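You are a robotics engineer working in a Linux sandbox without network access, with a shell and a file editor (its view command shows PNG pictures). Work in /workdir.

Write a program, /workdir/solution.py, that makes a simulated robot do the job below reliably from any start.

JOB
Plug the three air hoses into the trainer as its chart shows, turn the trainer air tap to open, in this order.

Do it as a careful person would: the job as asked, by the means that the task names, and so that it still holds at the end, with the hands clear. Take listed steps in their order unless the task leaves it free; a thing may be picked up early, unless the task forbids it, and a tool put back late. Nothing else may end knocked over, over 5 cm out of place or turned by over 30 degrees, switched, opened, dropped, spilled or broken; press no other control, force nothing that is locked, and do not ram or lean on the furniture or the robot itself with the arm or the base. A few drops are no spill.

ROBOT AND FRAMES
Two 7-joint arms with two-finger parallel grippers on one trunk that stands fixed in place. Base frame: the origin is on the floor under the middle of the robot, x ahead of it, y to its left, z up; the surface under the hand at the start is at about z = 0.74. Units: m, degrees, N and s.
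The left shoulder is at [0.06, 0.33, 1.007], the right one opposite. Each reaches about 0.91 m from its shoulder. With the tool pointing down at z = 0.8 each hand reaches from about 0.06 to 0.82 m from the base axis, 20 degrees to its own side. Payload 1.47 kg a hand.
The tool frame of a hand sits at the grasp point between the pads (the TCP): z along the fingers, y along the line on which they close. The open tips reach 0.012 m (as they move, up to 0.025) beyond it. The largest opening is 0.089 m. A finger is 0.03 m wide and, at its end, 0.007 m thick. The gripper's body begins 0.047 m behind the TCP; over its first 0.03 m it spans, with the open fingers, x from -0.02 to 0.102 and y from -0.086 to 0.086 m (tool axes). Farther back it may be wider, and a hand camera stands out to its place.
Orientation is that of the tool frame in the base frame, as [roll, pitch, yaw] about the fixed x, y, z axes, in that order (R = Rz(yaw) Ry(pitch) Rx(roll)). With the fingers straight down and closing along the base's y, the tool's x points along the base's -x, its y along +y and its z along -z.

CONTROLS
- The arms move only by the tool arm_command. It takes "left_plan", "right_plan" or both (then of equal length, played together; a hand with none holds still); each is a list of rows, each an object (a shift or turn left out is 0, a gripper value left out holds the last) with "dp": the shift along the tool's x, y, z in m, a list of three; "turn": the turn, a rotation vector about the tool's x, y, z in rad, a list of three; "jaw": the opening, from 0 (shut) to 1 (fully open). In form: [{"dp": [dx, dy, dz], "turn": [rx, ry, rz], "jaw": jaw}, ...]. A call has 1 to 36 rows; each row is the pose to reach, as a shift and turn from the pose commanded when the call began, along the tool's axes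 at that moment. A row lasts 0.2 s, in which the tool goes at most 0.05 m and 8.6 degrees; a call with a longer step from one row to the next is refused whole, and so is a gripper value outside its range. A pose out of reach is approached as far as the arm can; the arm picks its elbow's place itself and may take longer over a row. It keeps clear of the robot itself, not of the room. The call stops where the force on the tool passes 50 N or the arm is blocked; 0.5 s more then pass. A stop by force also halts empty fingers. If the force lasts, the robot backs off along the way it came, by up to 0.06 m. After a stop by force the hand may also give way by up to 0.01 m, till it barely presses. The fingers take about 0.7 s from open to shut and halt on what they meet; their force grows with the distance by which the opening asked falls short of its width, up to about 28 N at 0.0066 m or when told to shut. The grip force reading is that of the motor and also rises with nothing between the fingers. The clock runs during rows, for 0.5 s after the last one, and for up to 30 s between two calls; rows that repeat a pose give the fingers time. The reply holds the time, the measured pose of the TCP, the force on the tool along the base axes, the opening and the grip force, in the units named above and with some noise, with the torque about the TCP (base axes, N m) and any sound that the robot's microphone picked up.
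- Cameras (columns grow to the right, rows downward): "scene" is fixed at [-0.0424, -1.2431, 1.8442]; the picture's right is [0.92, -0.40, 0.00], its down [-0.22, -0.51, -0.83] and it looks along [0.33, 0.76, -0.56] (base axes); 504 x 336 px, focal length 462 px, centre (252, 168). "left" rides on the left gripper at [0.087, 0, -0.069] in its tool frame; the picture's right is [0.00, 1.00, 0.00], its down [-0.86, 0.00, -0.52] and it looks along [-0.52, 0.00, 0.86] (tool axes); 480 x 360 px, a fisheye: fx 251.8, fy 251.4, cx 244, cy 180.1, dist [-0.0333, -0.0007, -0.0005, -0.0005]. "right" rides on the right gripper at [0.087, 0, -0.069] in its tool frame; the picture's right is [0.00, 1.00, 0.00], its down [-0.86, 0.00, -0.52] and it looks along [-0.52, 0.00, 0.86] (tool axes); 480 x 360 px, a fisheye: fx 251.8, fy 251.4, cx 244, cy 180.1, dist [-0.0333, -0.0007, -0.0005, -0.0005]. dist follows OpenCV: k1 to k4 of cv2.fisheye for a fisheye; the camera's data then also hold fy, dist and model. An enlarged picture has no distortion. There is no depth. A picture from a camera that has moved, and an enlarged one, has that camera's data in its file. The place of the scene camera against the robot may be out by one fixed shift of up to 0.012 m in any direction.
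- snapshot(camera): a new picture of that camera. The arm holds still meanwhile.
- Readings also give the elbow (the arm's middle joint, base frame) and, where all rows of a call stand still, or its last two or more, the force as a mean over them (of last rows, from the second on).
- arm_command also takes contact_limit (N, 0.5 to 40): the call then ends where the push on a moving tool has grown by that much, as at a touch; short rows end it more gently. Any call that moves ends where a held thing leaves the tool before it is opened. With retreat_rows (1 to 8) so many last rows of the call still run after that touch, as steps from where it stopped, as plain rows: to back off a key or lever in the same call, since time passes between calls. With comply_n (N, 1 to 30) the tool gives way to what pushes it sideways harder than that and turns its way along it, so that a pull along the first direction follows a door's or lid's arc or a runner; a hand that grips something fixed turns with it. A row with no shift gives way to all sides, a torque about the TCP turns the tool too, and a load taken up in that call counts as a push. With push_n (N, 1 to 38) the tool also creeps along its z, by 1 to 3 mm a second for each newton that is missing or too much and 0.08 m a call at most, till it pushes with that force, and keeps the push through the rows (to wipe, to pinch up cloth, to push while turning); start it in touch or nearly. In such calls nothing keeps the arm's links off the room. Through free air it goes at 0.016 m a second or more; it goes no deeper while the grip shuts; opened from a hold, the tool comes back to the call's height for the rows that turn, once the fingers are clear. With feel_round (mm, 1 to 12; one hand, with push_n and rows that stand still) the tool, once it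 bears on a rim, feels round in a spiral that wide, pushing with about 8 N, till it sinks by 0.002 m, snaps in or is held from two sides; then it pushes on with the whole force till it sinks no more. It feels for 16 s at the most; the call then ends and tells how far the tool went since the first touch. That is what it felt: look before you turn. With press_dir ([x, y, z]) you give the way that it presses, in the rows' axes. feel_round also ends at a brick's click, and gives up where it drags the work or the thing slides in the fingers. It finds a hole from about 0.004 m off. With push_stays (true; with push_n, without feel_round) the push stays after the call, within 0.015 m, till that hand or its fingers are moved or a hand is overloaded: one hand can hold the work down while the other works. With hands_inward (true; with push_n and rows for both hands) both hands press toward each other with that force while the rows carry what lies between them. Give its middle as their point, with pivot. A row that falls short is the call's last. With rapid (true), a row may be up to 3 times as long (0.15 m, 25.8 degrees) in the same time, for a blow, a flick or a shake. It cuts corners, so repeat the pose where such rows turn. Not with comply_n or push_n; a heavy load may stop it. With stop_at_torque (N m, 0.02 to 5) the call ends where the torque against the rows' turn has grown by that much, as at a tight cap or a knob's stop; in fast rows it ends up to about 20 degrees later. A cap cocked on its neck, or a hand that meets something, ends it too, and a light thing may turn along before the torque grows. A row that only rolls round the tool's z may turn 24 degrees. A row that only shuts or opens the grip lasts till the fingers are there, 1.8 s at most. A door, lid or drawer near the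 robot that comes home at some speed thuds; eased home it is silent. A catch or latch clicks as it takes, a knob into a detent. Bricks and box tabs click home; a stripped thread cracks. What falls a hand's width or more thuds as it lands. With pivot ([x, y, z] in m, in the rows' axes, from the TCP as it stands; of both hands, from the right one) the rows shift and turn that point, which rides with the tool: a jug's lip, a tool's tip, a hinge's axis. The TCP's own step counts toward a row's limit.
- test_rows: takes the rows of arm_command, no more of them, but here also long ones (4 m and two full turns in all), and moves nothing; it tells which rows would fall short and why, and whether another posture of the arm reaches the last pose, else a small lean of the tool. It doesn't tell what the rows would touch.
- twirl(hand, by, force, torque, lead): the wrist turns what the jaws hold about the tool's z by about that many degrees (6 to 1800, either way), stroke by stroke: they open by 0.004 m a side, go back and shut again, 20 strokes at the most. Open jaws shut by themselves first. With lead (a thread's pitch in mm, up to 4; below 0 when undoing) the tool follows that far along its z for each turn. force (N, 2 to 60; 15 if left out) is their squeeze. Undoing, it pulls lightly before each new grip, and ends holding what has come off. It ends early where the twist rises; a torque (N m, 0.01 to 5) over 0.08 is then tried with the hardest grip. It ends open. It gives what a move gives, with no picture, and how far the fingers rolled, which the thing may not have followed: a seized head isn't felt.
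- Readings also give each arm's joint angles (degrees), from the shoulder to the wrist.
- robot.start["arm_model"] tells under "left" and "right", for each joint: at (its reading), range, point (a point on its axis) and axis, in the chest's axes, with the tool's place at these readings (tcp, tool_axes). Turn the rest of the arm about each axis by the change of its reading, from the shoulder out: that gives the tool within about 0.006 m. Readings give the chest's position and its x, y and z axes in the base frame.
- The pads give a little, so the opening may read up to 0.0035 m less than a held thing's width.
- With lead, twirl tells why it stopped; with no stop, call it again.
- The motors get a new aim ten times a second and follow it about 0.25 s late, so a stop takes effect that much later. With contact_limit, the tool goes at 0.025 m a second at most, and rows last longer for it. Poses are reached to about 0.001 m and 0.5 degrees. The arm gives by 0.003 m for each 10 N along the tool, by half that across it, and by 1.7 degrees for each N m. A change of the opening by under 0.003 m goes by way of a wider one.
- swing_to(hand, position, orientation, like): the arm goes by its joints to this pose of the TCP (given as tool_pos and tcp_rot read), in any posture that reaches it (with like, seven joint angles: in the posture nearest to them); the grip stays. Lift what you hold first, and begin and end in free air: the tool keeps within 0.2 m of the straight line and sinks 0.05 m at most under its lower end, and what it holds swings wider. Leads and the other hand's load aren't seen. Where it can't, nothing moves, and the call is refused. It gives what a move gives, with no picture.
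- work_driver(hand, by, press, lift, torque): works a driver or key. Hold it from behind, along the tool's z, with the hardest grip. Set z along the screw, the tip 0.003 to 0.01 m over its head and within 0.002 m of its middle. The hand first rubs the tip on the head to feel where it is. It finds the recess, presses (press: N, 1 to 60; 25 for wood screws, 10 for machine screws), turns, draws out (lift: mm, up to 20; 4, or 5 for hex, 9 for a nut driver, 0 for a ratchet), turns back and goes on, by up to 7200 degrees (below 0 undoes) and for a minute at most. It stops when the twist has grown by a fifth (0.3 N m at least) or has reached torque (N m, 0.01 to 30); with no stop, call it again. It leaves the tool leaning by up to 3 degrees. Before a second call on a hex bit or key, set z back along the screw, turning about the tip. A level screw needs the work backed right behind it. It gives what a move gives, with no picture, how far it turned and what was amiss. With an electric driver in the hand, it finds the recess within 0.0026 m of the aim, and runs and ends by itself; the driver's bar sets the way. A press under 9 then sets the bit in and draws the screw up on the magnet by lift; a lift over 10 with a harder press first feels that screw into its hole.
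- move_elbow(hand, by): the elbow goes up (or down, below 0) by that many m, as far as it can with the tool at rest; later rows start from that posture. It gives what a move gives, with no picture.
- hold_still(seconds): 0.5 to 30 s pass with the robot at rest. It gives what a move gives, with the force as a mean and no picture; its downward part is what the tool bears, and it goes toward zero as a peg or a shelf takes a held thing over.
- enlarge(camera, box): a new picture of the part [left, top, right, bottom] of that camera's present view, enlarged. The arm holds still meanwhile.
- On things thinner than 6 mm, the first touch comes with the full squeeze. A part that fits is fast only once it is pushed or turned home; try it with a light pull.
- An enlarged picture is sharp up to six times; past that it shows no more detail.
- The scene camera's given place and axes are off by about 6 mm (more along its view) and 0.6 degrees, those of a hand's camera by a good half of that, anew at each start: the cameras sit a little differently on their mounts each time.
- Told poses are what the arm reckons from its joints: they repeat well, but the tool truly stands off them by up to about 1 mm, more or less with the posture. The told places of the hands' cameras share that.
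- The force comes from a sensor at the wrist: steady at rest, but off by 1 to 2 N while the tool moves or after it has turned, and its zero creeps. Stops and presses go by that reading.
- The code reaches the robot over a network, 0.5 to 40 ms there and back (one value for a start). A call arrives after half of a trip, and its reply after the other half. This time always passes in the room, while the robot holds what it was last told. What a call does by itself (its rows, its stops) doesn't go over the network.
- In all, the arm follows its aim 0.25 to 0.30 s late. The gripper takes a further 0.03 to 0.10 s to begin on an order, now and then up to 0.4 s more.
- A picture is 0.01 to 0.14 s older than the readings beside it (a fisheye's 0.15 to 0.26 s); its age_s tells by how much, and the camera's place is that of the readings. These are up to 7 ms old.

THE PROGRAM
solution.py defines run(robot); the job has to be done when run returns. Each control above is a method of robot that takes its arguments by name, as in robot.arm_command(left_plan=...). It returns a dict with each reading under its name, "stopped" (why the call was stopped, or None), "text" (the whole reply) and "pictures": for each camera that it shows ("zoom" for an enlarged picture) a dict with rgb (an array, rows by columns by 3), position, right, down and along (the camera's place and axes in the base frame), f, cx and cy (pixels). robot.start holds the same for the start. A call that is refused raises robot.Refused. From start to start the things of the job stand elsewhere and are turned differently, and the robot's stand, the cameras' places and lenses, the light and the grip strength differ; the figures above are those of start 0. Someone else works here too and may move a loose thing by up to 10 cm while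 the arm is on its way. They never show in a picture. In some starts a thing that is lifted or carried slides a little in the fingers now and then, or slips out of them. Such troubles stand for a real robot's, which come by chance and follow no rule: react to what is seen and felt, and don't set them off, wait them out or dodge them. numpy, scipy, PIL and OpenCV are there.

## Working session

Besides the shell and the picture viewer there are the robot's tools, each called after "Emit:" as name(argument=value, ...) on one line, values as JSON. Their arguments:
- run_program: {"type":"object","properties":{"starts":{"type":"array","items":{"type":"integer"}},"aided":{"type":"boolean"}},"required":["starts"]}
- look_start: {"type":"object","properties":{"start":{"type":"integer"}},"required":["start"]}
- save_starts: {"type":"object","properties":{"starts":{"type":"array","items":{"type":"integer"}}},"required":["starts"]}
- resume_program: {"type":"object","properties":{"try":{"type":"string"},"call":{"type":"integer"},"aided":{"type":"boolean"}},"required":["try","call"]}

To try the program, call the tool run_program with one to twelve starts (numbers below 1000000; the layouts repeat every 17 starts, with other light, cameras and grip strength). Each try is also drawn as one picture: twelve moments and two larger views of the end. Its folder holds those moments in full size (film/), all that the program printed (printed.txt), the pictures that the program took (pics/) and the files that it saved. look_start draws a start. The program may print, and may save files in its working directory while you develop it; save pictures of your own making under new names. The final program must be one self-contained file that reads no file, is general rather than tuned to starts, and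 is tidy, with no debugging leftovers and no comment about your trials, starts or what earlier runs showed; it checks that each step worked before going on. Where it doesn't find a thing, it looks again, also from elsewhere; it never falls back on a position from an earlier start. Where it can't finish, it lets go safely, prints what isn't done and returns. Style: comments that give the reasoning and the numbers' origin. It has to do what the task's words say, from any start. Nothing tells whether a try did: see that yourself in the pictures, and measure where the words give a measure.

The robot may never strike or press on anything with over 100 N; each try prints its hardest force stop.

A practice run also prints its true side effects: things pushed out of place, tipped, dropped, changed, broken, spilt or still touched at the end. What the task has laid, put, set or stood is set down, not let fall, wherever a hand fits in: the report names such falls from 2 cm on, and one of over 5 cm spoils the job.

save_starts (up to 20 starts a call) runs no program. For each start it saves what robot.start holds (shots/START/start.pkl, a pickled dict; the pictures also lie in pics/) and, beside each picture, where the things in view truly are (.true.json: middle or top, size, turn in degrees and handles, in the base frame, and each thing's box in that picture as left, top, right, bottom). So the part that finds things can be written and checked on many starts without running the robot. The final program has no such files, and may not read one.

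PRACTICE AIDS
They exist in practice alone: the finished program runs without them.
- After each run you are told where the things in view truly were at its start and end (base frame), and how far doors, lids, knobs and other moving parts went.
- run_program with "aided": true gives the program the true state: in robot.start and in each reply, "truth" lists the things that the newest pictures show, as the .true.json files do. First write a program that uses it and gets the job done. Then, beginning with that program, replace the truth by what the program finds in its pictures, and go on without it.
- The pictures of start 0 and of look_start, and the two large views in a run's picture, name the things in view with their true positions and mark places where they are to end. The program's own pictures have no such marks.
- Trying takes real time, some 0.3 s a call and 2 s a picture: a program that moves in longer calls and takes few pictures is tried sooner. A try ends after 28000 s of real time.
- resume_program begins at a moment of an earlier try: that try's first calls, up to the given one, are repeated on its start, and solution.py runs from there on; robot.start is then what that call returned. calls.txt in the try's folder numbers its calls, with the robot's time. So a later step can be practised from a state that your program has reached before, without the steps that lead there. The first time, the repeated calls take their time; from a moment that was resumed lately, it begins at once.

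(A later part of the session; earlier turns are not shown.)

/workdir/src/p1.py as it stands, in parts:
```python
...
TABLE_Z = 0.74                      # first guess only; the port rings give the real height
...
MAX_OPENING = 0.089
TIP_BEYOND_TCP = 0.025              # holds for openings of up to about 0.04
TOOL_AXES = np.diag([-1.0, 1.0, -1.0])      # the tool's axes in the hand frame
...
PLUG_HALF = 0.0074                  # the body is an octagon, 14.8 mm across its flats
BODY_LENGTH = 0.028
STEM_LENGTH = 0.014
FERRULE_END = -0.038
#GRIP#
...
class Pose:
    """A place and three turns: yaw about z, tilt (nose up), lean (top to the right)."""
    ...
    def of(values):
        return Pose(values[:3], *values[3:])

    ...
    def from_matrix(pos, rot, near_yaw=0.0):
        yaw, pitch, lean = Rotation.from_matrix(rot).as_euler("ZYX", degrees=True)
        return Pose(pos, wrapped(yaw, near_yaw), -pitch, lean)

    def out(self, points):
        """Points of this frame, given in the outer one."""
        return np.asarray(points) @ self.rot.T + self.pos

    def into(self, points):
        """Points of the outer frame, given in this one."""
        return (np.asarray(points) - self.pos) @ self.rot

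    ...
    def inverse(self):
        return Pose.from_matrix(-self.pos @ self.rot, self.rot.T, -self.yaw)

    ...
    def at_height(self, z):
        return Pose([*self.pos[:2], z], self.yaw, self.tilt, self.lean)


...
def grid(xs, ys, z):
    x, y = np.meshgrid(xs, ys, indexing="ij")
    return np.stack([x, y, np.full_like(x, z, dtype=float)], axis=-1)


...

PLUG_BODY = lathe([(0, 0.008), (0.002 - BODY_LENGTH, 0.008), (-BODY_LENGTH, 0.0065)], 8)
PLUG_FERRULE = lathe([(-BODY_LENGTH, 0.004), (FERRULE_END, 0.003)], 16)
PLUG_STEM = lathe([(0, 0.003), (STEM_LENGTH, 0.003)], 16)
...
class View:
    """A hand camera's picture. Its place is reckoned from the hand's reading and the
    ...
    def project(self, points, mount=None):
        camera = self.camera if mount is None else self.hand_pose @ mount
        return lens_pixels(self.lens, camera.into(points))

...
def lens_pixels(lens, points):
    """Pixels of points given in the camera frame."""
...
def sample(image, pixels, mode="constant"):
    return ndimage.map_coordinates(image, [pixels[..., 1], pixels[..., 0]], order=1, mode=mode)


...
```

```bash
cd /workdir && python3 - <<'E'
s=open('src/p1.py').read()
s=s.replace("BODY_LENGTH = 0.028","BODY_LENGTH = 0.027").replace("FERRULE_END = -0.038","FERRULE_END = -0.0362")
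s=s.replace("(0.002 - BODY_LENGTH, 0.008)","(0.0022 - BODY_LENGTH, 0.008)").replace("(-BODY_LENGTH, 0.004), (FERRULE_END, 0.003)","(-BODY_LENGTH, 0.0041), (FERRULE_END, 0.0031)")
open('src/p1.py','w').write(s)
E
cat > src/p2.py <<'E'


# ======================================================================================
# Moving
# ======================================================================================
class Trouble(Exception):
    """A step didn't work. The job may still be saved by looking again."""


class Hand:
    """One arm with its gripper and its camera."""

    def __init__(self, robot, name):
        self.robot, self.name = robot, name
        self.side = 1 if name == "left" else -1
        self.pose = Pose([0, 0, 0])
        self.read(robot.start)
        self.lens = lens = robot.start["pictures"][name]
        axes = np.transpose([lens["along"], lens["right"], lens["down"]])
        self.mount = self.pose.inverse() @ Pose.from_matrix(lens["position"], axes)
        # The table fills most of what lies ahead, and its pale beige tells the colour cast.
        self.balance = np.ones(3)
        view = View(lens, self)
        pixels = view.project(grid(np.arange(0.3, 0.6, 0.01), np.arange(-0.3, 0.4, 0.01), TABLE_Z))
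        table = np.array([np.median(sample(part, pixels)) for part in cv2.split(view.rgb)]) + 1
        self.balance = table[0] / table * [1.0, 0.95, 0.85]
        self.trainer = None     # where the trainer is by this arm's reckoning
        self.held = None        # the pose of the plug in the fingers, in the hand frame

    def read(self, reply):
        tool = Rotation.from_euler("xyz", reply[f"{self.name}_tcp_rot"], degrees=True).as_matrix()
        tips = reply[f"{self.name}_tool_pos"] + TIP_BEYOND_TCP * tool[:, 2]
        self.pose = Pose.from_matrix(tips, tool @ TOOL_AXES, self.pose.yaw)
        self.opening = reply[f"{self.name}_width"]
        self.force = np.array(reply[f"{self.name}_wrist_force"])

    def row(self, goal, opening):
        change = self.pose.inverse() @ goal
        tcp = np.array([0, 0, TIP_BEYOND_TCP])
        row = {"dp": (TOOL_AXES @ (change.out(tcp) - tcp)).tolist(),
               "turn": (TOOL_AXES @ Rotation.from_matrix(change.rot).as_rotvec()).tolist()}
        return row if opening is None else {**row, "jaw": opening / MAX_OPENING}

    def go(self, goal, **options):
        travel({self: goal}, **options)

    def set_opening(self, opening):
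        drive({self: self.pose}, opening=opening, rest=3)

    def rise(self, height=CLEAR_HEIGHT):
        if self.pose.pos[2] < TABLE_Z + height - 0.01:
            self.go(self.pose.at_height(TABLE_Z + height))

    def park(self):
        """High up and to its own side, where it leaves the other hand room and light."""
        self.rise()
        self.go(Pose([0.35, 0.38 * self.side, TABLE_Z + 0.28], 25 * self.side))

    def facing(self, point, distance, yaw, tilt, lean=0.0):
        """The hand pose whose camera looks straight at a point from a distance."""
        camera = Pose([0, 0, 0], yaw, tilt, lean) @ self.mount
        return Pose(point - camera.out([distance, 0, 0]), yaw, tilt, lean)

    def look(self, point, radius):
        """An enlarged picture of what lies within a radius of a point."""
        seen = (self.pose @ self.mount).into(point)
        size = np.array(self.lens["rgb"].shape[1::-1])
        # Half a box of 40 px is the sixfold enlargement beyond which no detail is gained.
        half = int(np.clip(self.lens["f"] * radius / np.linalg.norm(seen), 40, size.min() / 2))
        u, v = np.clip(lens_pixels(self.lens, seen), half, size - half).astype(int).tolist()
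        reply = self.robot.enlarge(camera=self.name, box=[u - half, v - half, u + half, v + half])
        return View(reply["pictures"]["zoom"], self)

    def look_wide(self):
        return View(self.robot.snapshot(camera=self.name)["pictures"][self.name], self)


def drive(goals, opening=None, step=0.035, rest=1, **options):
    """Move one hand, or both in step, straight to their goals. Returns the last reply."""
    robot = next(iter(goals)).robot
    changes = [goal.values - hand.pose.values for hand, goal in goals.items()]
    # A row may turn by 8.6 degrees, and 20 rows of 7.5 stay short of half a turn.
    count = 1 + int(max(max(np.linalg.norm(c[:3]) / step, np.abs(c[3:]).sum() / 7.5) for c in changes))
    for remaining in range(count, 0, -20):
        plans = {}
        for hand, goal in goals.items():
            path = np.linspace(hand.pose.values, goal.values, remaining + 1)[1:21]
            rows = [hand.row(Pose.of(values), opening) for values in path]
            plans[f"{hand.name}_plan"] = rows + rows[-1:] * rest
        reply = robot.arm_command(**plans, **options)
        for hand in goals:
            hand.read(reply)
        if reply["stopped"]:
            break
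    return reply


def travel(goals, **options):
    """Move through free air and make sure that the hands got there."""
    stopped = drive(goals, **options)["stopped"]
    for hand, goal in goals.items():
        miss = np.abs(goal.values - hand.pose.values)
        if miss[:3].max() > 0.012 or miss[3:].max() > 6:
            raise Trouble(f"the {hand.name} hand didn't get to {goal.pos.round(3)} ({stopped})")
E
python3 - <<'E'
s=open('/workdir/src/p1.py').read()
s=s.replace("#GRIP#\n","""
# ---- How the work is done (heights are above the table) ------------------------------
CLEAR_HEIGHT = 0.13                 # fingertips this high pass over the whole trainer
#GRIP#

""")
open('/workdir/src/p1.py','w').write(s)
E
cat > src/dbg.py <<'E'


# ---- practice only ----
import pickle, time as _time
np.set_printoptions(precision=4, suppress=True, linewidth=200)
_STATE = {"truth": None, "n": 0, "t": 0}
class _Spy:
    def __init__(s, robot):
        s.robot = robot; s.start = dict(robot.start); s.Refused = robot.Refused
        if "left" not in s.start.get("pictures", {}) or "right" not in s.start["pictures"] or "left_tool_pos" not in s.start:
            s.start = dict(robot.hold_still(seconds=0.5))
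            s.start["pictures"] = {c: robot.snapshot(camera=c)["pictures"][c] for c in ("left", "right")}
    def __getattr__(s, name):
        def call(**kw):
            r = getattr(s.robot, name)(**kw); _STATE["n"] += 1; _STATE["t"] = r.get("time", _STATE["t"])
            if r.get("truth"): _STATE["truth"] = r["truth"]
            if name in ("arm_command", "swing_to", "move_elbow"):
                with open("moves.txt", "a") as f:
                    for h in ("left", "right"):
                        if h + "_plan" in kw or kw.get("hand") == h:
                            print(_STATE["n"], r["time"], name[:5], h, len(kw.get(h + "_plan", [])), {k: v for k, v in kw.items() if "plan" not in k}, r[h + "_tool_pos"], r[h + "_tcp_rot"], "F", r[h + "_wrist_force"], "T", r[h + "_torque"], "w", r[h + "_width"], r[h + "_grip_force"], "q", r[h + "_joint angles"],
                                  [l for l in r["text"].split("\n") if not l.startswith(("left_", "right_", "chest", "time"))], file=f)
            return r
        return call
_view_init = View.__init__
def _logged(self, picture, hand):
    import inspect
    _view_init(self, picture, hand)
    with open("log.pkl", "ab") as f:
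        pickle.dump(dict(pic=picture, name=hand.name, pose=hand.pose.values, mount=hand.mount.values, balance=hand.balance, w=hand.opening, n=_STATE["n"],
                         trainer=None if getattr(hand, "trainer", None) is None else hand.trainer.values,
                         tag=inspect.stack()[2].function, truth=_STATE["truth"]), f)
View.__init__ = _logged
E
cat > src/x1.py <<'E'

def run(robot):
    robot=_Spy(robot)
    tap=[t for t in robot.start['truth'] if 'tap' in t['name']][0]['centre'];T=Pose([tap[0]-0.04,tap[1]-0.205,0.74])
    hands=[Hand(robot,n) for n in ('left','right')]
    print([h.mount.values for h in hands],[h.balance for h in hands])
    hands[1].park()
    for h in hands:
        s=h.side
        def attempt(p,**k):
            try:h.go(p,**k)
            except Trouble as e:print(e)
        def search():
            attempt(Pose([0.36,0.05+0.05*s,0.92],0,28),opening=0.089)
            for y in (0.22,0,-0.22):h.look([0.54,h.pose.pos[1]+y-0.05*s,0.782],0.12)
        search()
        outer=T.out([0,0.11 if s>0 else -0.205,0.042]);mid=T.out([0,0,0.042])
        def ring():
            for p,d,yaw,tilt,lean in [(mid,0.27,-10*s,28,0),(mid,0.21,0,5,0),(mid,0.25,0,15,20),(mid,0.25,0,15,-20),(outer,0.22,5*s,5,0),(outer,0.25,35*s,25,0),(outer,0.25,55*s,10,0)]:
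                attempt(h.facing(p,d,yaw,tilt,lean));h.look(p,0.08)
        ring()
        def finger():
            attempt(T@Pose([-0.09,0.3*s,0.13],25*s))
            for w in (0.036,0.024):
                h.set_opening(w);h.look(h.pose.out([-0.005,0,0.005]),0.038)
            attempt(T@Pose([0.02,0.42*s,0.13],40*s));h.set_opening(0.03);h.look(h.pose.out([-0.005,0,0.005]),0.038)
        finger()
        def chart():
            attempt(T@Pose([-0.06,0,0.38],0,28),opening=0.089);h.look_wide();h.look(T.out([0.17,0,0.22]),0.15)
        chart()
        def survey():
            attempt(h.facing(T.out([-0.13,0.2*s,0]),0.36,20*s,-15));h.look_wide()
            for y in (0.1,0.36):h.look(T.out([-0.13,y*s,0]),0.16)
        survey()
        h.park()
E
cat src/p1.py src/p2.py src/dbg.py src/x1.py > solution.py; python3 -c "import solution"
```

```text
(no output)
```

Emit:
run_program(starts=[0,3,5,9,10,13], aided=true)

```text
start 0: the program ran to its end; ended at 71 s after 69 calls; force stops 0; side effects: none; picture: runs/007_start0/film.png
truly, at the start (base frame, m): blue air hose middle [0.383, 0.18, 0.743]; blue hose plug middle [0.362, 0.418, 0.747], turned 5.0 degrees; blue hose plug middle [0.401, -0.058, 0.747], turned 5.0 degrees; red air hose middle [0.483, 0.107, 0.743]; red hose plug middle [0.485, 0.346, 0.747], turned -1.0 degrees; red hose plug middle [0.477, -0.132, 0.747], turned -1.0 degrees; yellow air hose middle [0.391, -0.066, 0.743]; yellow hose plug middle [0.35, 0.169, 0.747], turned 10.0 degrees; yellow hose plug middle [0.43, -0.302, 0.747], turned 10.0 degrees; trainer air tap middle [0.576, 0.275, 0.828], turned to -0.0 degrees (shut 0.0, open 90.0)
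truly, at the end (base frame, m): blue air hose middle [0.383, 0.18, 0.743]; blue hose plug middle [0.362, 0.418, 0.747], turned 5.0 degrees; blue hose plug middle [0.401, -0.058, 0.747], turned 5.0 degrees; red air hose middle [0.483, 0.107, 0.743]; red hose plug middle [0.485, 0.346, 0.747], turned -1.0 degrees; red hose plug middle [0.477, -0.132, 0.747], turned -1.0 degrees; yellow air hose middle [0.391, -0.066, 0.743]; yellow hose plug middle [0.35, 0.169, 0.747], turned 10.0 degrees; yellow hose plug middle [0.43, -0.302, 0.747], turned 10.0 degrees; trainer air tap middle [0.576, 0.275, 0.828], turned to -0.0 degrees (shut 0.0, open 90.0); blue valve middle [0.383, -0.608, 0.771], turned -90.0 degrees; red valve middle [0.487, -0.608, 0.771], turned -90.0 degrees; blue valve middle [0.383, -0.658, 0.771], turned -90.0 degrees; valve board middle [0.435, -0.658, 0.744], turned -90.0 degrees; blanking block middle [0.487, -0.658, 0.761], turned -90.0 degrees
truly, parts that move: trainer air tap turns from 0 (shut) to 90 (open) degrees: -0 at the start, -0 to -0 on the way, -0 at the end; gauge needle turns from 0 (shut) to 243 (open) degrees: -0 at the start, -0 to -0 on the way, -0 at the end
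[array([ -0.0863,   0.0014,   0.0939,  -0.0133, -58.8156,   0.0171]), array([ -0.0868,  -0.0004,   0.0937,   0.0037, -58.8358,  -0.0037])] [array([1.    , 0.9376, 0.8973]), array([1.    , 0.9472, 0.9122])]

start 3: the program ran to its end; ended at 65 s after 69 calls; force stops 0; side effects: none; picture: runs/007_start3/film.png
truly, at the start (base frame, m): blue air hose middle [0.326, 0.184, 0.744]; blue hose plug middle [0.278, 0.417, 0.747], turned 6.0 degrees; blue hose plug middle [0.355, -0.049, 0.747], turned -5.0 degrees; red air hose middle [0.382, 0.027, 0.743]; red hose plug middle [0.384, 0.265, 0.747], turned -1.0 degrees; red hose plug middle [0.378, -0.212, 0.747], turned -1.0 degrees; yellow air hose middle [0.326, -0.006, 0.743]; yellow hose plug middle [0.343, 0.23, 0.747], turned 2.0 degrees; yellow hose plug middle [0.3, -0.243, 0.747], turned -5.0 degrees; trainer air tap middle [0.476, 0.275, 0.828], turned to -0.0 degrees (shut 0.0, open 90.0)
truly, at the end (base frame, m): blue air hose middle [0.326, 0.184, 0.744]; blue hose plug middle [0.278, 0.417, 0.747], turned 6.0 degrees; blue hose plug middle [0.355, -0.049, 0.747], turned -5.0 degrees; red air hose middle [0.382, 0.027, 0.743]; red hose plug middle [0.384, 0.265, 0.747], turned -1.0 degrees; red hose plug middle [0.378, -0.212, 0.747], turned -1.0 degrees; yellow air hose middle [0.326, -0.006, 0.743]; yellow hose plug middle [0.343, 0.23, 0.747], turned 2.0 degrees; yellow hose plug middle [0.3, -0.243, 0.747], turned -5.0 degrees; trainer air tap middle [0.476, 0.275, 0.828], turned to -0.0 degrees (shut 0.0, open 90.0); red valve middle [0.387, -0.608, 0.771], turned -90.0 degrees; blue valve middle [0.283, -0.608, 0.771], turned -90.0 degrees; blanking block middle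 [0.387, -0.658, 0.761], turned -90.0 degrees; blue valve middle [0.283, -0.658, 0.771], turned -90.0 degrees; valve board middle [0.335, -0.658, 0.744], turned -90.0 degrees; red valve middle [0.387, -0.708, 0.771], turned -90.0 degrees
truly, parts that move: trainer air tap turns from 0 (shut) to 90 (open) degrees: -0 at the start, -0 to -0 on the way, -0 at the end; gauge needle turns from 0 (shut) to 243 (open) degrees: -0 at the start, -0 to -0 on the way, -0 at the end
[array([ -0.0875,  -0.0008,   0.094 ,  -0.0556, -58.8871,  -0.0544]), array([ -0.0858,  -0.0001,   0.0931,   0.0961, -58.9028,   0.1035])] [array([1.    , 1.0319, 1.0087]), array([1.    , 0.9754, 0.9275])]
the left hand didn't get to [0.36 0.1  0.92] (None)
the left hand didn't get to [0.366 0.03  0.88 ] (None)
the left hand didn't get to [0.363 0.13  0.873] (None)
the left hand didn't get to [0.4   0.13  0.893] (None)
the right hand didn't get to [0.326 0.05  0.879] (None)
the right hand didn't get to [0.406 0.07  0.866] (None)
the right hand didn't get to [0.365 0.111 0.881] (None)
the right hand didn't get to [0.376 0.07  1.12 ] (None)

start 5: the program ran to its end; ended at 75 s after 69 calls; force stops 0; side effects: none; picture: runs/007_start5/film.png
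truly, at the start (base frame, m): blue air hose middle [0.477, 0.208, 0.743]; blue hose plug middle [0.445, 0.444, 0.747], turned 7.0 degrees; blue hose plug middle [0.507, -0.03, 0.747], turned 7.0 degrees; red air hose middle [0.587, -0.024, 0.743]; red hose plug middle [0.58, 0.215, 0.747], turned 1.0 degrees; red hose plug middle [0.591, -0.263, 0.747], turned 1.0 degrees; yellow air hose middle [0.475, -0.049, 0.743]; yellow hose plug middle [0.487, 0.19, 0.748], turned -4.0 degrees; yellow hose plug middle [0.462, -0.288, 0.747], turned -3.0 degrees; trainer air tap middle [0.676, 0.275, 0.828], turned to -0.0 degrees (shut 0.0, open 90.0)
truly, at the end (base frame, m): blue air hose middle [0.477, 0.208, 0.743]; blue hose plug middle [0.445, 0.444, 0.747], turned 7.0 degrees; blue hose plug middle [0.507, -0.03, 0.747], turned 7.0 degrees; red air hose middle [0.587, -0.024, 0.743]; red hose plug middle [0.58, 0.215, 0.747], turned 1.0 degrees; red hose plug middle [0.591, -0.263, 0.747], turned 1.0 degrees; yellow air hose middle [0.475, -0.049, 0.743]; yellow hose plug middle [0.487, 0.19, 0.748], turned -4.0 degrees; yellow hose plug middle [0.462, -0.288, 0.747], turned -3.0 degrees; trainer air tap middle [0.676, 0.275, 0.828], turned to -0.0 degrees (shut 0.0, open 90.0); blue valve middle [0.483, -0.608, 0.771], turned -90.0 degrees; blue valve middle [0.483, -0.658, 0.771], turned -90.0 degrees; red valve middle [0.587, -0.608, 0.771], turned -90.0 degrees; valve board middle [0.535, -0.658, 0.744], turned -90.0 degrees
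truly, parts that move: trainer air tap turns from 0 (shut) to 90 (open) degrees: -0 at the start, -0 to -0 on the way, -0 at the end; gauge needle turns from 0 (shut) to 243 (open) degrees: -0 at the start, -0 to -0 on the way, -0 at the end
[array([ -0.0873,  -0.0006,   0.0943,  -0.0048, -58.8358,   0.0283]), array([ -0.0863,   0.0001,   0.0938,   0.056 , -58.8562,   0.0993])] [array([1.    , 0.9989, 1.0065]), array([1.    , 0.9709, 0.9731])]

start 9: the program ran to its end; ended at 75 s after 69 calls; force stops 0; side effects: none; picture: runs/007_start9/film.png
truly, at the start (base frame, m): blue air hose middle [0.501, 0.155, 0.744]; blue hose plug middle [0.53, 0.391, 0.747], turned -8.0 degrees; blue hose plug middle [0.472, -0.08, 0.747], turned -9.0 degrees; red air hose middle [0.507, 0.063, 0.744]; red hose plug middle [0.538, 0.299, 0.747], turned -10.0 degrees; red hose plug middle [0.477, -0.172, 0.747], turned -13.0 degrees; yellow air hose middle [0.444, -0.055, 0.743]; yellow hose plug middle [0.448, 0.184, 0.747], turned -1.0 degrees; yellow hose plug middle [0.437, -0.294, 0.747], turned -1.0 degrees; trainer air tap middle [0.626, 0.275, 0.828], turned to -0.0 degrees (shut 0.0, open 90.0)
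truly, at the end (base frame, m): blue air hose middle [0.501, 0.155, 0.744]; blue hose plug middle [0.53, 0.391, 0.747], turned -8.0 degrees; blue hose plug middle [0.472, -0.08, 0.747], turned -9.0 degrees; red air hose middle [0.507, 0.063, 0.744]; red hose plug middle [0.538, 0.299, 0.747], turned -10.0 degrees; red hose plug middle [0.477, -0.172, 0.747], turned -13.0 degrees; yellow air hose middle [0.444, -0.055, 0.743]; yellow hose plug middle [0.448, 0.184, 0.747], turned -1.0 degrees; yellow hose plug middle [0.437, -0.294, 0.747], turned -1.0 degrees; trainer air tap middle [0.626, 0.275, 0.828], turned to -0.0 degrees (shut 0.0, open 90.0); blue valve middle [0.433, -0.608, 0.771], turned -90.0 degrees; blue valve middle [0.433, -0.658, 0.771], turned -90.0 degrees; red valve middle [0.537, -0.608, 0.771], turned -90.0 degrees; valve board middle [0.485, -0.658, 0.744], turned -90.0 degrees; blanking block middle [0.537, -0.658, 0.761], turned -90.0 degrees
truly, parts that move: trainer air tap turns from 0 (shut) to 90 (open) degrees: -0 at the start, -0 to -0 on the way, -0 at the end; gauge needle turns from 0 (shut) to 243 (open) degrees: -0 at the start, -0 to -0 on the way, -0 at the end
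[array([ -0.0857,   0.0002,   0.0943,   0.0899, -58.8928,   0.0965]), array([ -0.0872,   0.0003,   0.0936,   0.0521, -58.8536,   0.0101])] [array([1.    , 0.9681, 0.9249]), array([1.    , 0.9698, 0.9143])]

start 10: the program ran to its end; ended at 70 s after 69 calls; force stops 0; side effects: none; picture: runs/007_start10/film.png
truly, at the start (base frame, m): blue air hose middle [0.362, 0.11, 0.745]; blue hose plug middle [0.361, 0.348, 0.747], turned 1.0 degrees; blue hose plug middle [0.392, -0.125, 0.748], turned 15.0 degrees; red air hose middle [0.383, 0.036, 0.743]; red hose plug middle [0.385, 0.273, 0.747], turned 1.0 degrees; red hose plug middle [0.368, -0.203, 0.747], turned -1.0 degrees; yellow air hose middle [0.33, -0.09, 0.743]; yellow hose plug middle [0.306, 0.148, 0.747], turned 5.0 degrees; yellow hose plug middle [0.351, -0.328, 0.747], turned 5.0 degrees; trainer air tap middle [0.526, 0.225, 0.828], turned to -0.0 degrees (shut 0.0, open 90.0)
truly, at the end (base frame, m): blue air hose middle [0.362, 0.11, 0.745]; blue hose plug middle [0.361, 0.348, 0.747], turned 1.0 degrees; blue hose plug middle [0.392, -0.125, 0.748], turned 15.0 degrees; red air hose middle [0.383, 0.036, 0.743]; red hose plug middle [0.385, 0.273, 0.747], turned 1.0 degrees; red hose plug middle [0.368, -0.203, 0.747], turned -1.0 degrees; yellow air hose middle [0.33, -0.09, 0.743]; yellow hose plug middle [0.306, 0.148, 0.747], turned 5.0 degrees; yellow hose plug middle [0.351, -0.328, 0.747], turned 5.0 degrees; trainer air tap middle [0.526, 0.225, 0.828], turned to -0.0 degrees (shut 0.0, open 90.0); blue valve middle [0.333, -0.658, 0.771], turned -90.0 degrees; red valve middle [0.437, -0.658, 0.771], turned -90.0 degrees; order parts tray middle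 [0.218, 0.76, 0.904], turned -90.0 degrees; blue valve middle [0.333, -0.708, 0.771], turned -90.0 degrees; blanking block middle [0.437, -0.708, 0.761], turned -90.0 degrees; valve board middle [0.385, -0.708, 0.744], turned -90.0 degrees
truly, parts that move: trainer air tap turns from 0 (shut) to 90 (open) degrees: -0 at the start, -0 to -0 on the way, -0 at the end; gauge needle turns from 0 (shut) to 243 (open) degrees: -0 at the start, -0 to -0 on the way, -0 at the end
[array([ -0.0856,   0.0002,   0.0944,   0.0524, -58.8613,   0.0459]), array([ -0.0873,   0.0003,   0.0936,  -0.0113, -58.8869,   0.001 ])] [array([1.    , 0.951 , 0.9105]), array([1.    , 0.9258, 0.8983])]

start 13: the program ran to its end; ended at 75 s after 69 calls; force stops 0; side effects: none; picture: runs/007_start13/film.png
truly, at the start (base frame, m): blue air hose middle [0.481, 0.144, 0.743]; blue hose plug middle [0.493, 0.382, 0.747], turned -1.0 degrees; blue hose plug middle [0.428, -0.086, 0.747], turned -21.0 degrees; red air hose middle [0.533, 0.035, 0.745]; red hose plug middle [0.55, 0.273, 0.747], turned -3.0 degrees; red hose plug middle [0.47, -0.191, 0.747], turned -29.0 degrees; yellow air hose middle [0.493, -0.126, 0.743]; yellow hose plug middle [0.496, 0.11, 0.747], turned 6.0 degrees; yellow hose plug middle [0.483, -0.364, 0.747], turned -1.0 degrees; trainer air tap middle [0.626, 0.225, 0.828], turned to -0.0 degrees (shut 0.0, open 90.0)
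truly, at the end (base frame, m): blue air hose middle [0.481, 0.144, 0.743]; blue hose plug middle [0.493, 0.382, 0.747], turned -1.0 degrees; blue hose plug middle [0.428, -0.086, 0.747], turned -21.0 degrees; red air hose middle [0.533, 0.035, 0.745]; red hose plug middle [0.55, 0.273, 0.747], turned -3.0 degrees; red hose plug middle [0.47, -0.191, 0.747], turned -29.0 degrees; yellow air hose middle [0.493, -0.126, 0.743]; yellow hose plug middle [0.496, 0.11, 0.747], turned 6.0 degrees; yellow hose plug middle [0.483, -0.364, 0.747], turned -1.0 degrees; trainer air tap middle [0.626, 0.225, 0.828], turned to -0.0 degrees (shut 0.0, open 90.0); blue valve middle [0.433, -0.658, 0.771], turned -90.0 degrees; order parts tray middle [0.318, 0.76, 0.904], turned -90.0 degrees; red valve middle [0.537, -0.658, 0.771], turned -90.0 degrees; blue valve middle [0.433, -0.708, 0.771], turned -90.0 degrees
truly, parts that move: trainer air tap turns from 0 (shut) to 90 (open) degrees: -0 at the start, -0 to -0 on the way, -0 at the end; gauge needle turns from 0 (shut) to 243 (open) degrees: -0 at the start, -0 to -0 on the way, -0 at the end
[array([ -0.088 ,  -0.0012,   0.0943,   0.0939, -58.915 ,   0.1376]), array([ -0.0858,   0.0003,   0.0934,   0.0862, -58.8819,   0.0796])] [array([1.    , 0.995 , 0.9719]), array([1.    , 1.0058, 0.9964])]
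```

```bash
cd /workdir && cut -c1-420 runs/007_start3/moves.txt | sed -e 's/F \[.*\] w/w/' 
```

```text
1 3.7 arm_c right 11 {} [0.3495, -0.3807, 1.0446] [180.0, 0.0, 154.9] w 0.0888 0.0 q [11.4, -38.4, -15.6, 136.2, -9.7, 81.3, -154.3] ["right joints allow a turn about the tool's z of: [360.0, -100.0]"]
2 6.3 arm_c left 11 {} [0.3543, 0.115, 0.9528] [179.7, 26.3, 179.8] w 0.0888 0.1 q [-29.0, -80.1, 62.5, 151.7, 62.9, 67.5, 175.4] ["left hand out of reach, approached as far as the arm can: row 10 (row 10: the arm would meet the robot's body; short by 0.019 m and 2.0 degrees)", "left joints allow a turn about the tool's z of: [360.0, 0.0]"]
6 8.1 arm_c left 3 {} [0.317, 0.0917, 0.9007] [-179.9, 28.2, 170.3] w 0.0888 0.1 q [-16.0, -83.0, 71.6, 160.1, 74.1, 61.5, 172.2] ["left joints allow a turn about the tool's z of: [360.0, 0.0]"]
8 10.2 arm_c left 6 {} [0.4054, 0.0709, 0.8906] [-179.9, 4.9, 179.6] w 0.0888 0.2 q [-54.8, -57.8, 79.6, 130.9, 59.5, 71.6, 174.5] ["left joints allow a turn about the tool's z of: [360.0, 0.0]"]
10 11.4 arm_c left 6 {} [0.3871, 0.0501, 0.8959] [172.0, 9.1, 180.0] w 0.0888 0.1 q [-55.7, -87.0, 72.9, 126.8, 69.9, 92.0, 175.5] ["left hand out of reach, approached as far as the arm can: row 3 (row 3: the arm would meet the robot's body; short by 0.014 m and 5.0 degrees)", "left joints allow a turn about the tool's z of: [360.0, 0.0]"]
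12 13.2 arm_c left 6 {} [0.3604, 0.1211, 0.9027] [-159.9, 15.0, -179.9] w 0.0888 0.1 q [-45.8, -81.7, 64.0, 156.6, 87.3, 87.6, 152.6] ["left joints allow a turn about the tool's z of: [330.0, -20.0]"]
14 15.0 arm_c left 6 {} [0.4, 0.1778, 0.8984] [-179.9, 4.8, -175.0] w 0.0888 0.0 q [-63.4, -79.1, 69.0, 140.3, 68.7, 90.1, 158.3] ["left joints allow a turn about the tool's z of: [360.0, -20.0]"]
16 16.3 arm_c left 8 {} [0.3813, 0.1571, 0.8975] [-179.9, 12.8, -163.3] w 0.0888 0.1 q [-54.1, -91.3, 68.1, 145.5, 73.5, 90.5, 175.4] ["left hand out of reach, approached as far as the arm can: row 4 (row 4: the arm would meet the robot's body; short by 0.013 m and 6.0 degrees)", "left joints allow a turn about the tool's z of: [360.0, 0.0]"]
18 17.1 arm_c left 7 {} [0.3814, 0.1573, 0.8974] [-179.9, 12.8, -163.3] w 0.0888 0.0 q [-54.1, -91.2, 68.1, 145.5, 73.5, 90.5, 175.4] ["left hand out of reach, approached as far as the arm can: row 1 (row 1: the arm would meet the robot's body; short by 0.007 m and 6.0 degrees)", "left joints allow a turn about the tool's z of: [360.0, 0.0]"]
20 19.3 arm_c left 8 {} [0.3457, 0.3707, 0.8961] [179.9, -0.1, -155.0] w 0.0888 0.0 q [-82.1, -74.8, 61.6, 152.2, 58.0, 89.0, 147.1] ["left joints allow a turn about the tool's z of: [360.0, -30.0]"]
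21 21.0 arm_c left 4 {} [0.3459, 0.3706, 0.8961] [179.8, 0.0, -155.0] w 0.0356 0.0 q [-82.1, -74.9, 61.6, 152.2, 58.0, 89.0, 147.1] ["left joints allow a turn about the tool's z of: [360.0, -30.0]"]
23 22.6 arm_c left 4 {} [0.3459, 0.3706, 0.8961] [179.8, 0.0, -155.0] w 0.0237 0.0 q [-82.1, -74.9, 61.6, 152.2, 58.0, 89.0, 147.1] ["left joints allow a turn about the tool's z of: [360.0, -30.0]"]
25 24.4 arm_c left 6 {} [0.4562, 0.4897, 0.8945] [-179.9, -0.1, -140.1] w 0.0237 0.0 q [-118.9, -63.2, 78.2, 127.1, 61.8, 82.8, 152.9] ["left joints allow a turn about the tool's z of: [360.0, -20.0]"]
26 25.9 arm_c left 4 {} [0.4562, 0.4896, 0.8945] [-179.9, -0.1, -140.1] w 0.0296 0.0 q [-118.9, -63.2, 78.2, 127.2, 61.8, 82.8, 152.9] ["left joints allow a turn about the tool's z of: [360.0, -20.0]"]
28 30.1 arm_c left 16 {} [0.3647, 0.0689, 1.1417] [179.6, 28.0, 179.9] w 0.0888 0.2 q [-82.0, -99.6, 24.5, 116.5, 75.5, 125.4, 161.8] ["left joints allow a turn about the tool's z of: [0.0, -10.0]"]
31 32.8 arm_c left 10 {} [0.2744, 0.2594, 0.9951] [-179.7, -15.1, -160.1] w 0.0888 0.0 q [-88.2, -91.9, 44.7, 136.5, 43.8, 133.1, 139.2] ["left joints allow a turn about the tool's z of: [360.0, -60.0]"]
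35 34.6 arm_c left 6 {} [0.3502, 0.3801, 1.0455] [180.0, 0.0, -154.8] w 0.0888 0.1 q [-105.0, -80.7, 42.9, 129.9, 48.9, 116.8, 136.1] ["left joints allow a turn about the tool's z of: [360.0, -60.0]"]
36 37.7 arm_c right 13 {} [0.3481, -0.0053, 0.9448] [179.9, 27.6, 179.6] w 0.0888 0.1 q [19.3, -18.1, 36.2, 142.8, -19.9, 37.6, -109.7] ['right hand out of reach, approached as far as the arm can: row 12 (row 12: the arm would meet the other arm; short by 0.007 m and 1.0 degrees)', "right joints allow a turn about the tool's z of: [100.0, -70.0]"]
40 38.6 arm_c right 4 {} [0.3469, -0.0047, 0.9429] [179.9, 27.6, -179.9] w 0.0888 0.1 q [19.5, -18.0, 36.1, 143.1, -20.0, 37.2, -109.9] ['right hand out of reach, approached as far as the arm can: row 1 (row 1: the arm would meet the other arm; short by 0.024 m and 3.0 degrees)', "right joints allow a turn about the tool's z of: [100.0, 0.0]"]
42 39.4 arm_c right 5 {} [0.347, -0.0047, 0.9431] [179.9, 27.6, -179.9] w 0.0888 0.0 q [19.5, -18.0, 36.1, 143.0, -20.0, 37.2, -109.9] ['right hand out of reach, approached as far as the arm can: row 1 (row 1: the arm would meet the other arm; short by 0.027 m and 6.0 degrees)', "right joints allow a turn about the tool's z of: [100.0, 0.0]"]
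44 41.1 arm_c right 6 {} [0.3586, 0.0199, 0.9031] [160.2, 14.8, 179.6] w 0.0888 0.0 q [34.5, -9.3, 15.8, 147.9, 13.9, 16.9, -144.0] ["right joints allow a turn about the tool's z of: [360.0, -30.0]"]
46 42.1 arm_c right 7 {} [0.3588, 0.0476, 0.9045] [170.9, 15.1, -180.0] w 0.0888 0.1 q [28.6, -2.8, 24.5, 136.5, -10.5, 30.1, -119.5] ['right hand out of reach, approached as far as the arm can: row 2 (row 2: the arm would meet the other arm; short by 0.006 m and 2.0 degrees)', "right joints allow a turn about the tool's z of: [320.0, -50.0]"]
48 44.1 arm_c right 7 {} [0.3974, -0.1326, 0.8993] [179.7, 4.9, 174.9] w 0.0888 0.0 q [21.6, -12.8, 9.8, 143.3, -0.7, 45.2, -143.2] ["right joints allow a turn about the tool's z of: [360.0, -30.0]"]
50 46.3 arm_c right 8 {} [0.3537, -0.0774, 0.8957] [180.0, 25.0, 144.8] w 0.0888 0.1 q [16.3, -12.8, 35.3, 143.6, -24.1, 47.9, -77.3] ["right joints allow a turn about the tool's z of: [290.0, -100.0]"]
52 48.0 arm_c right 6 {} [0.3969, -0.0792, 0.9182] [-179.8, 10.2, 125.4] w 0.0888 0.0 q [12.5, -5.8, 28.3, 131.3, -9.0, 55.3, -79.5] ["right joints allow a turn about the tool's z of: [300.0, -90.0]"]
54 50.0 arm_c right 7 {} [0.3454, -0.2291, 0.895] [179.9, 0.0, 155.1] w 0.0888 0.0 q [13.3, -28.3, 6.1, 155.9, 3.8, 52.3, -138.7] ["right joints allow a turn about the tool's z of: [360.0, -90.0]"]
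55 51.7 arm_c right 4 {} [0.3452, -0.2293, 0.8949] [179.9, 0.0, 155.1] w 0.0356 0.0 q [13.3, -28.3, 6.1, 155.9, 3.7, 52.3, -138.7] ["right joints allow a turn about the tool's z of: [360.0, -90.0]"]
57 53.3 arm_c right 4 {} [0.3452, -0.2293, 0.8949] [179.9, 0.0, 155.1] w 0.0237 0.0 q [13.3, -28.3, 6.1, 155.9, 3.7, 52.3, -138.7] ["right joints allow a turn about the tool's z of: [360.0, -90.0]"]
59 55.1 arm_c right 6 {} [0.4557, -0.3507, 0.8952] [-179.9, -0.1, 139.9] w 0.0237 0.0 q [2.3, -8.4, -5.2, 138.7, -1.0, 49.8, -142.1] ["right joints allow a turn about the tool's z of: [320.0, -30.0]"]
60 56.6 arm_c right 4 {} [0.4557, -0.3507, 0.8953] [-179.9, 0.0, 139.9] w 0.0296 0.1 q [2.3, -8.4, -5.2, 138.7, -1.1, 49.8, -142.1] ["right joints allow a turn about the tool's z of: [320.0, -30.0]"]
62 59.8 arm_c right 16 {} [0.3785, 0.0095, 1.1055] [-179.7, 23.9, 174.1] w 0.0884 0.1 q [20.7, -15.0, 31.1, 113.2, -13.5, 67.5, -118.4] ['right hand out of reach, approached as far as the arm can: row 13 (row 13: the arm would meet the other arm; short by 0.007 m and 1.0 degrees)', "right joints allow a turn about the tool's z of: [0.0, -60.0]"]
65 62.2 arm_c right 9 {} [0.2726, -0.1177, 0.9979] [179.6, -14.9, 160.0] w 0.0884 0.2 q [21.0, -28.9, 11.9, 137.5, 17.7, 80.7, -133.4] ["right joints allow a turn about the tool's z of: [350.0, -50.0]"]
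69 64.8 arm_c right 10 {} [0.3513, -0.3807, 1.0443] [179.9, -0.2, 155.2] w 0.0884 0.0 q [6.4, -37.2, -12.0, 136.0, -7.2, 80.7, -157.3] ["right joints allow a turn about the tool's z of: [360.0, -100.0]"]
```

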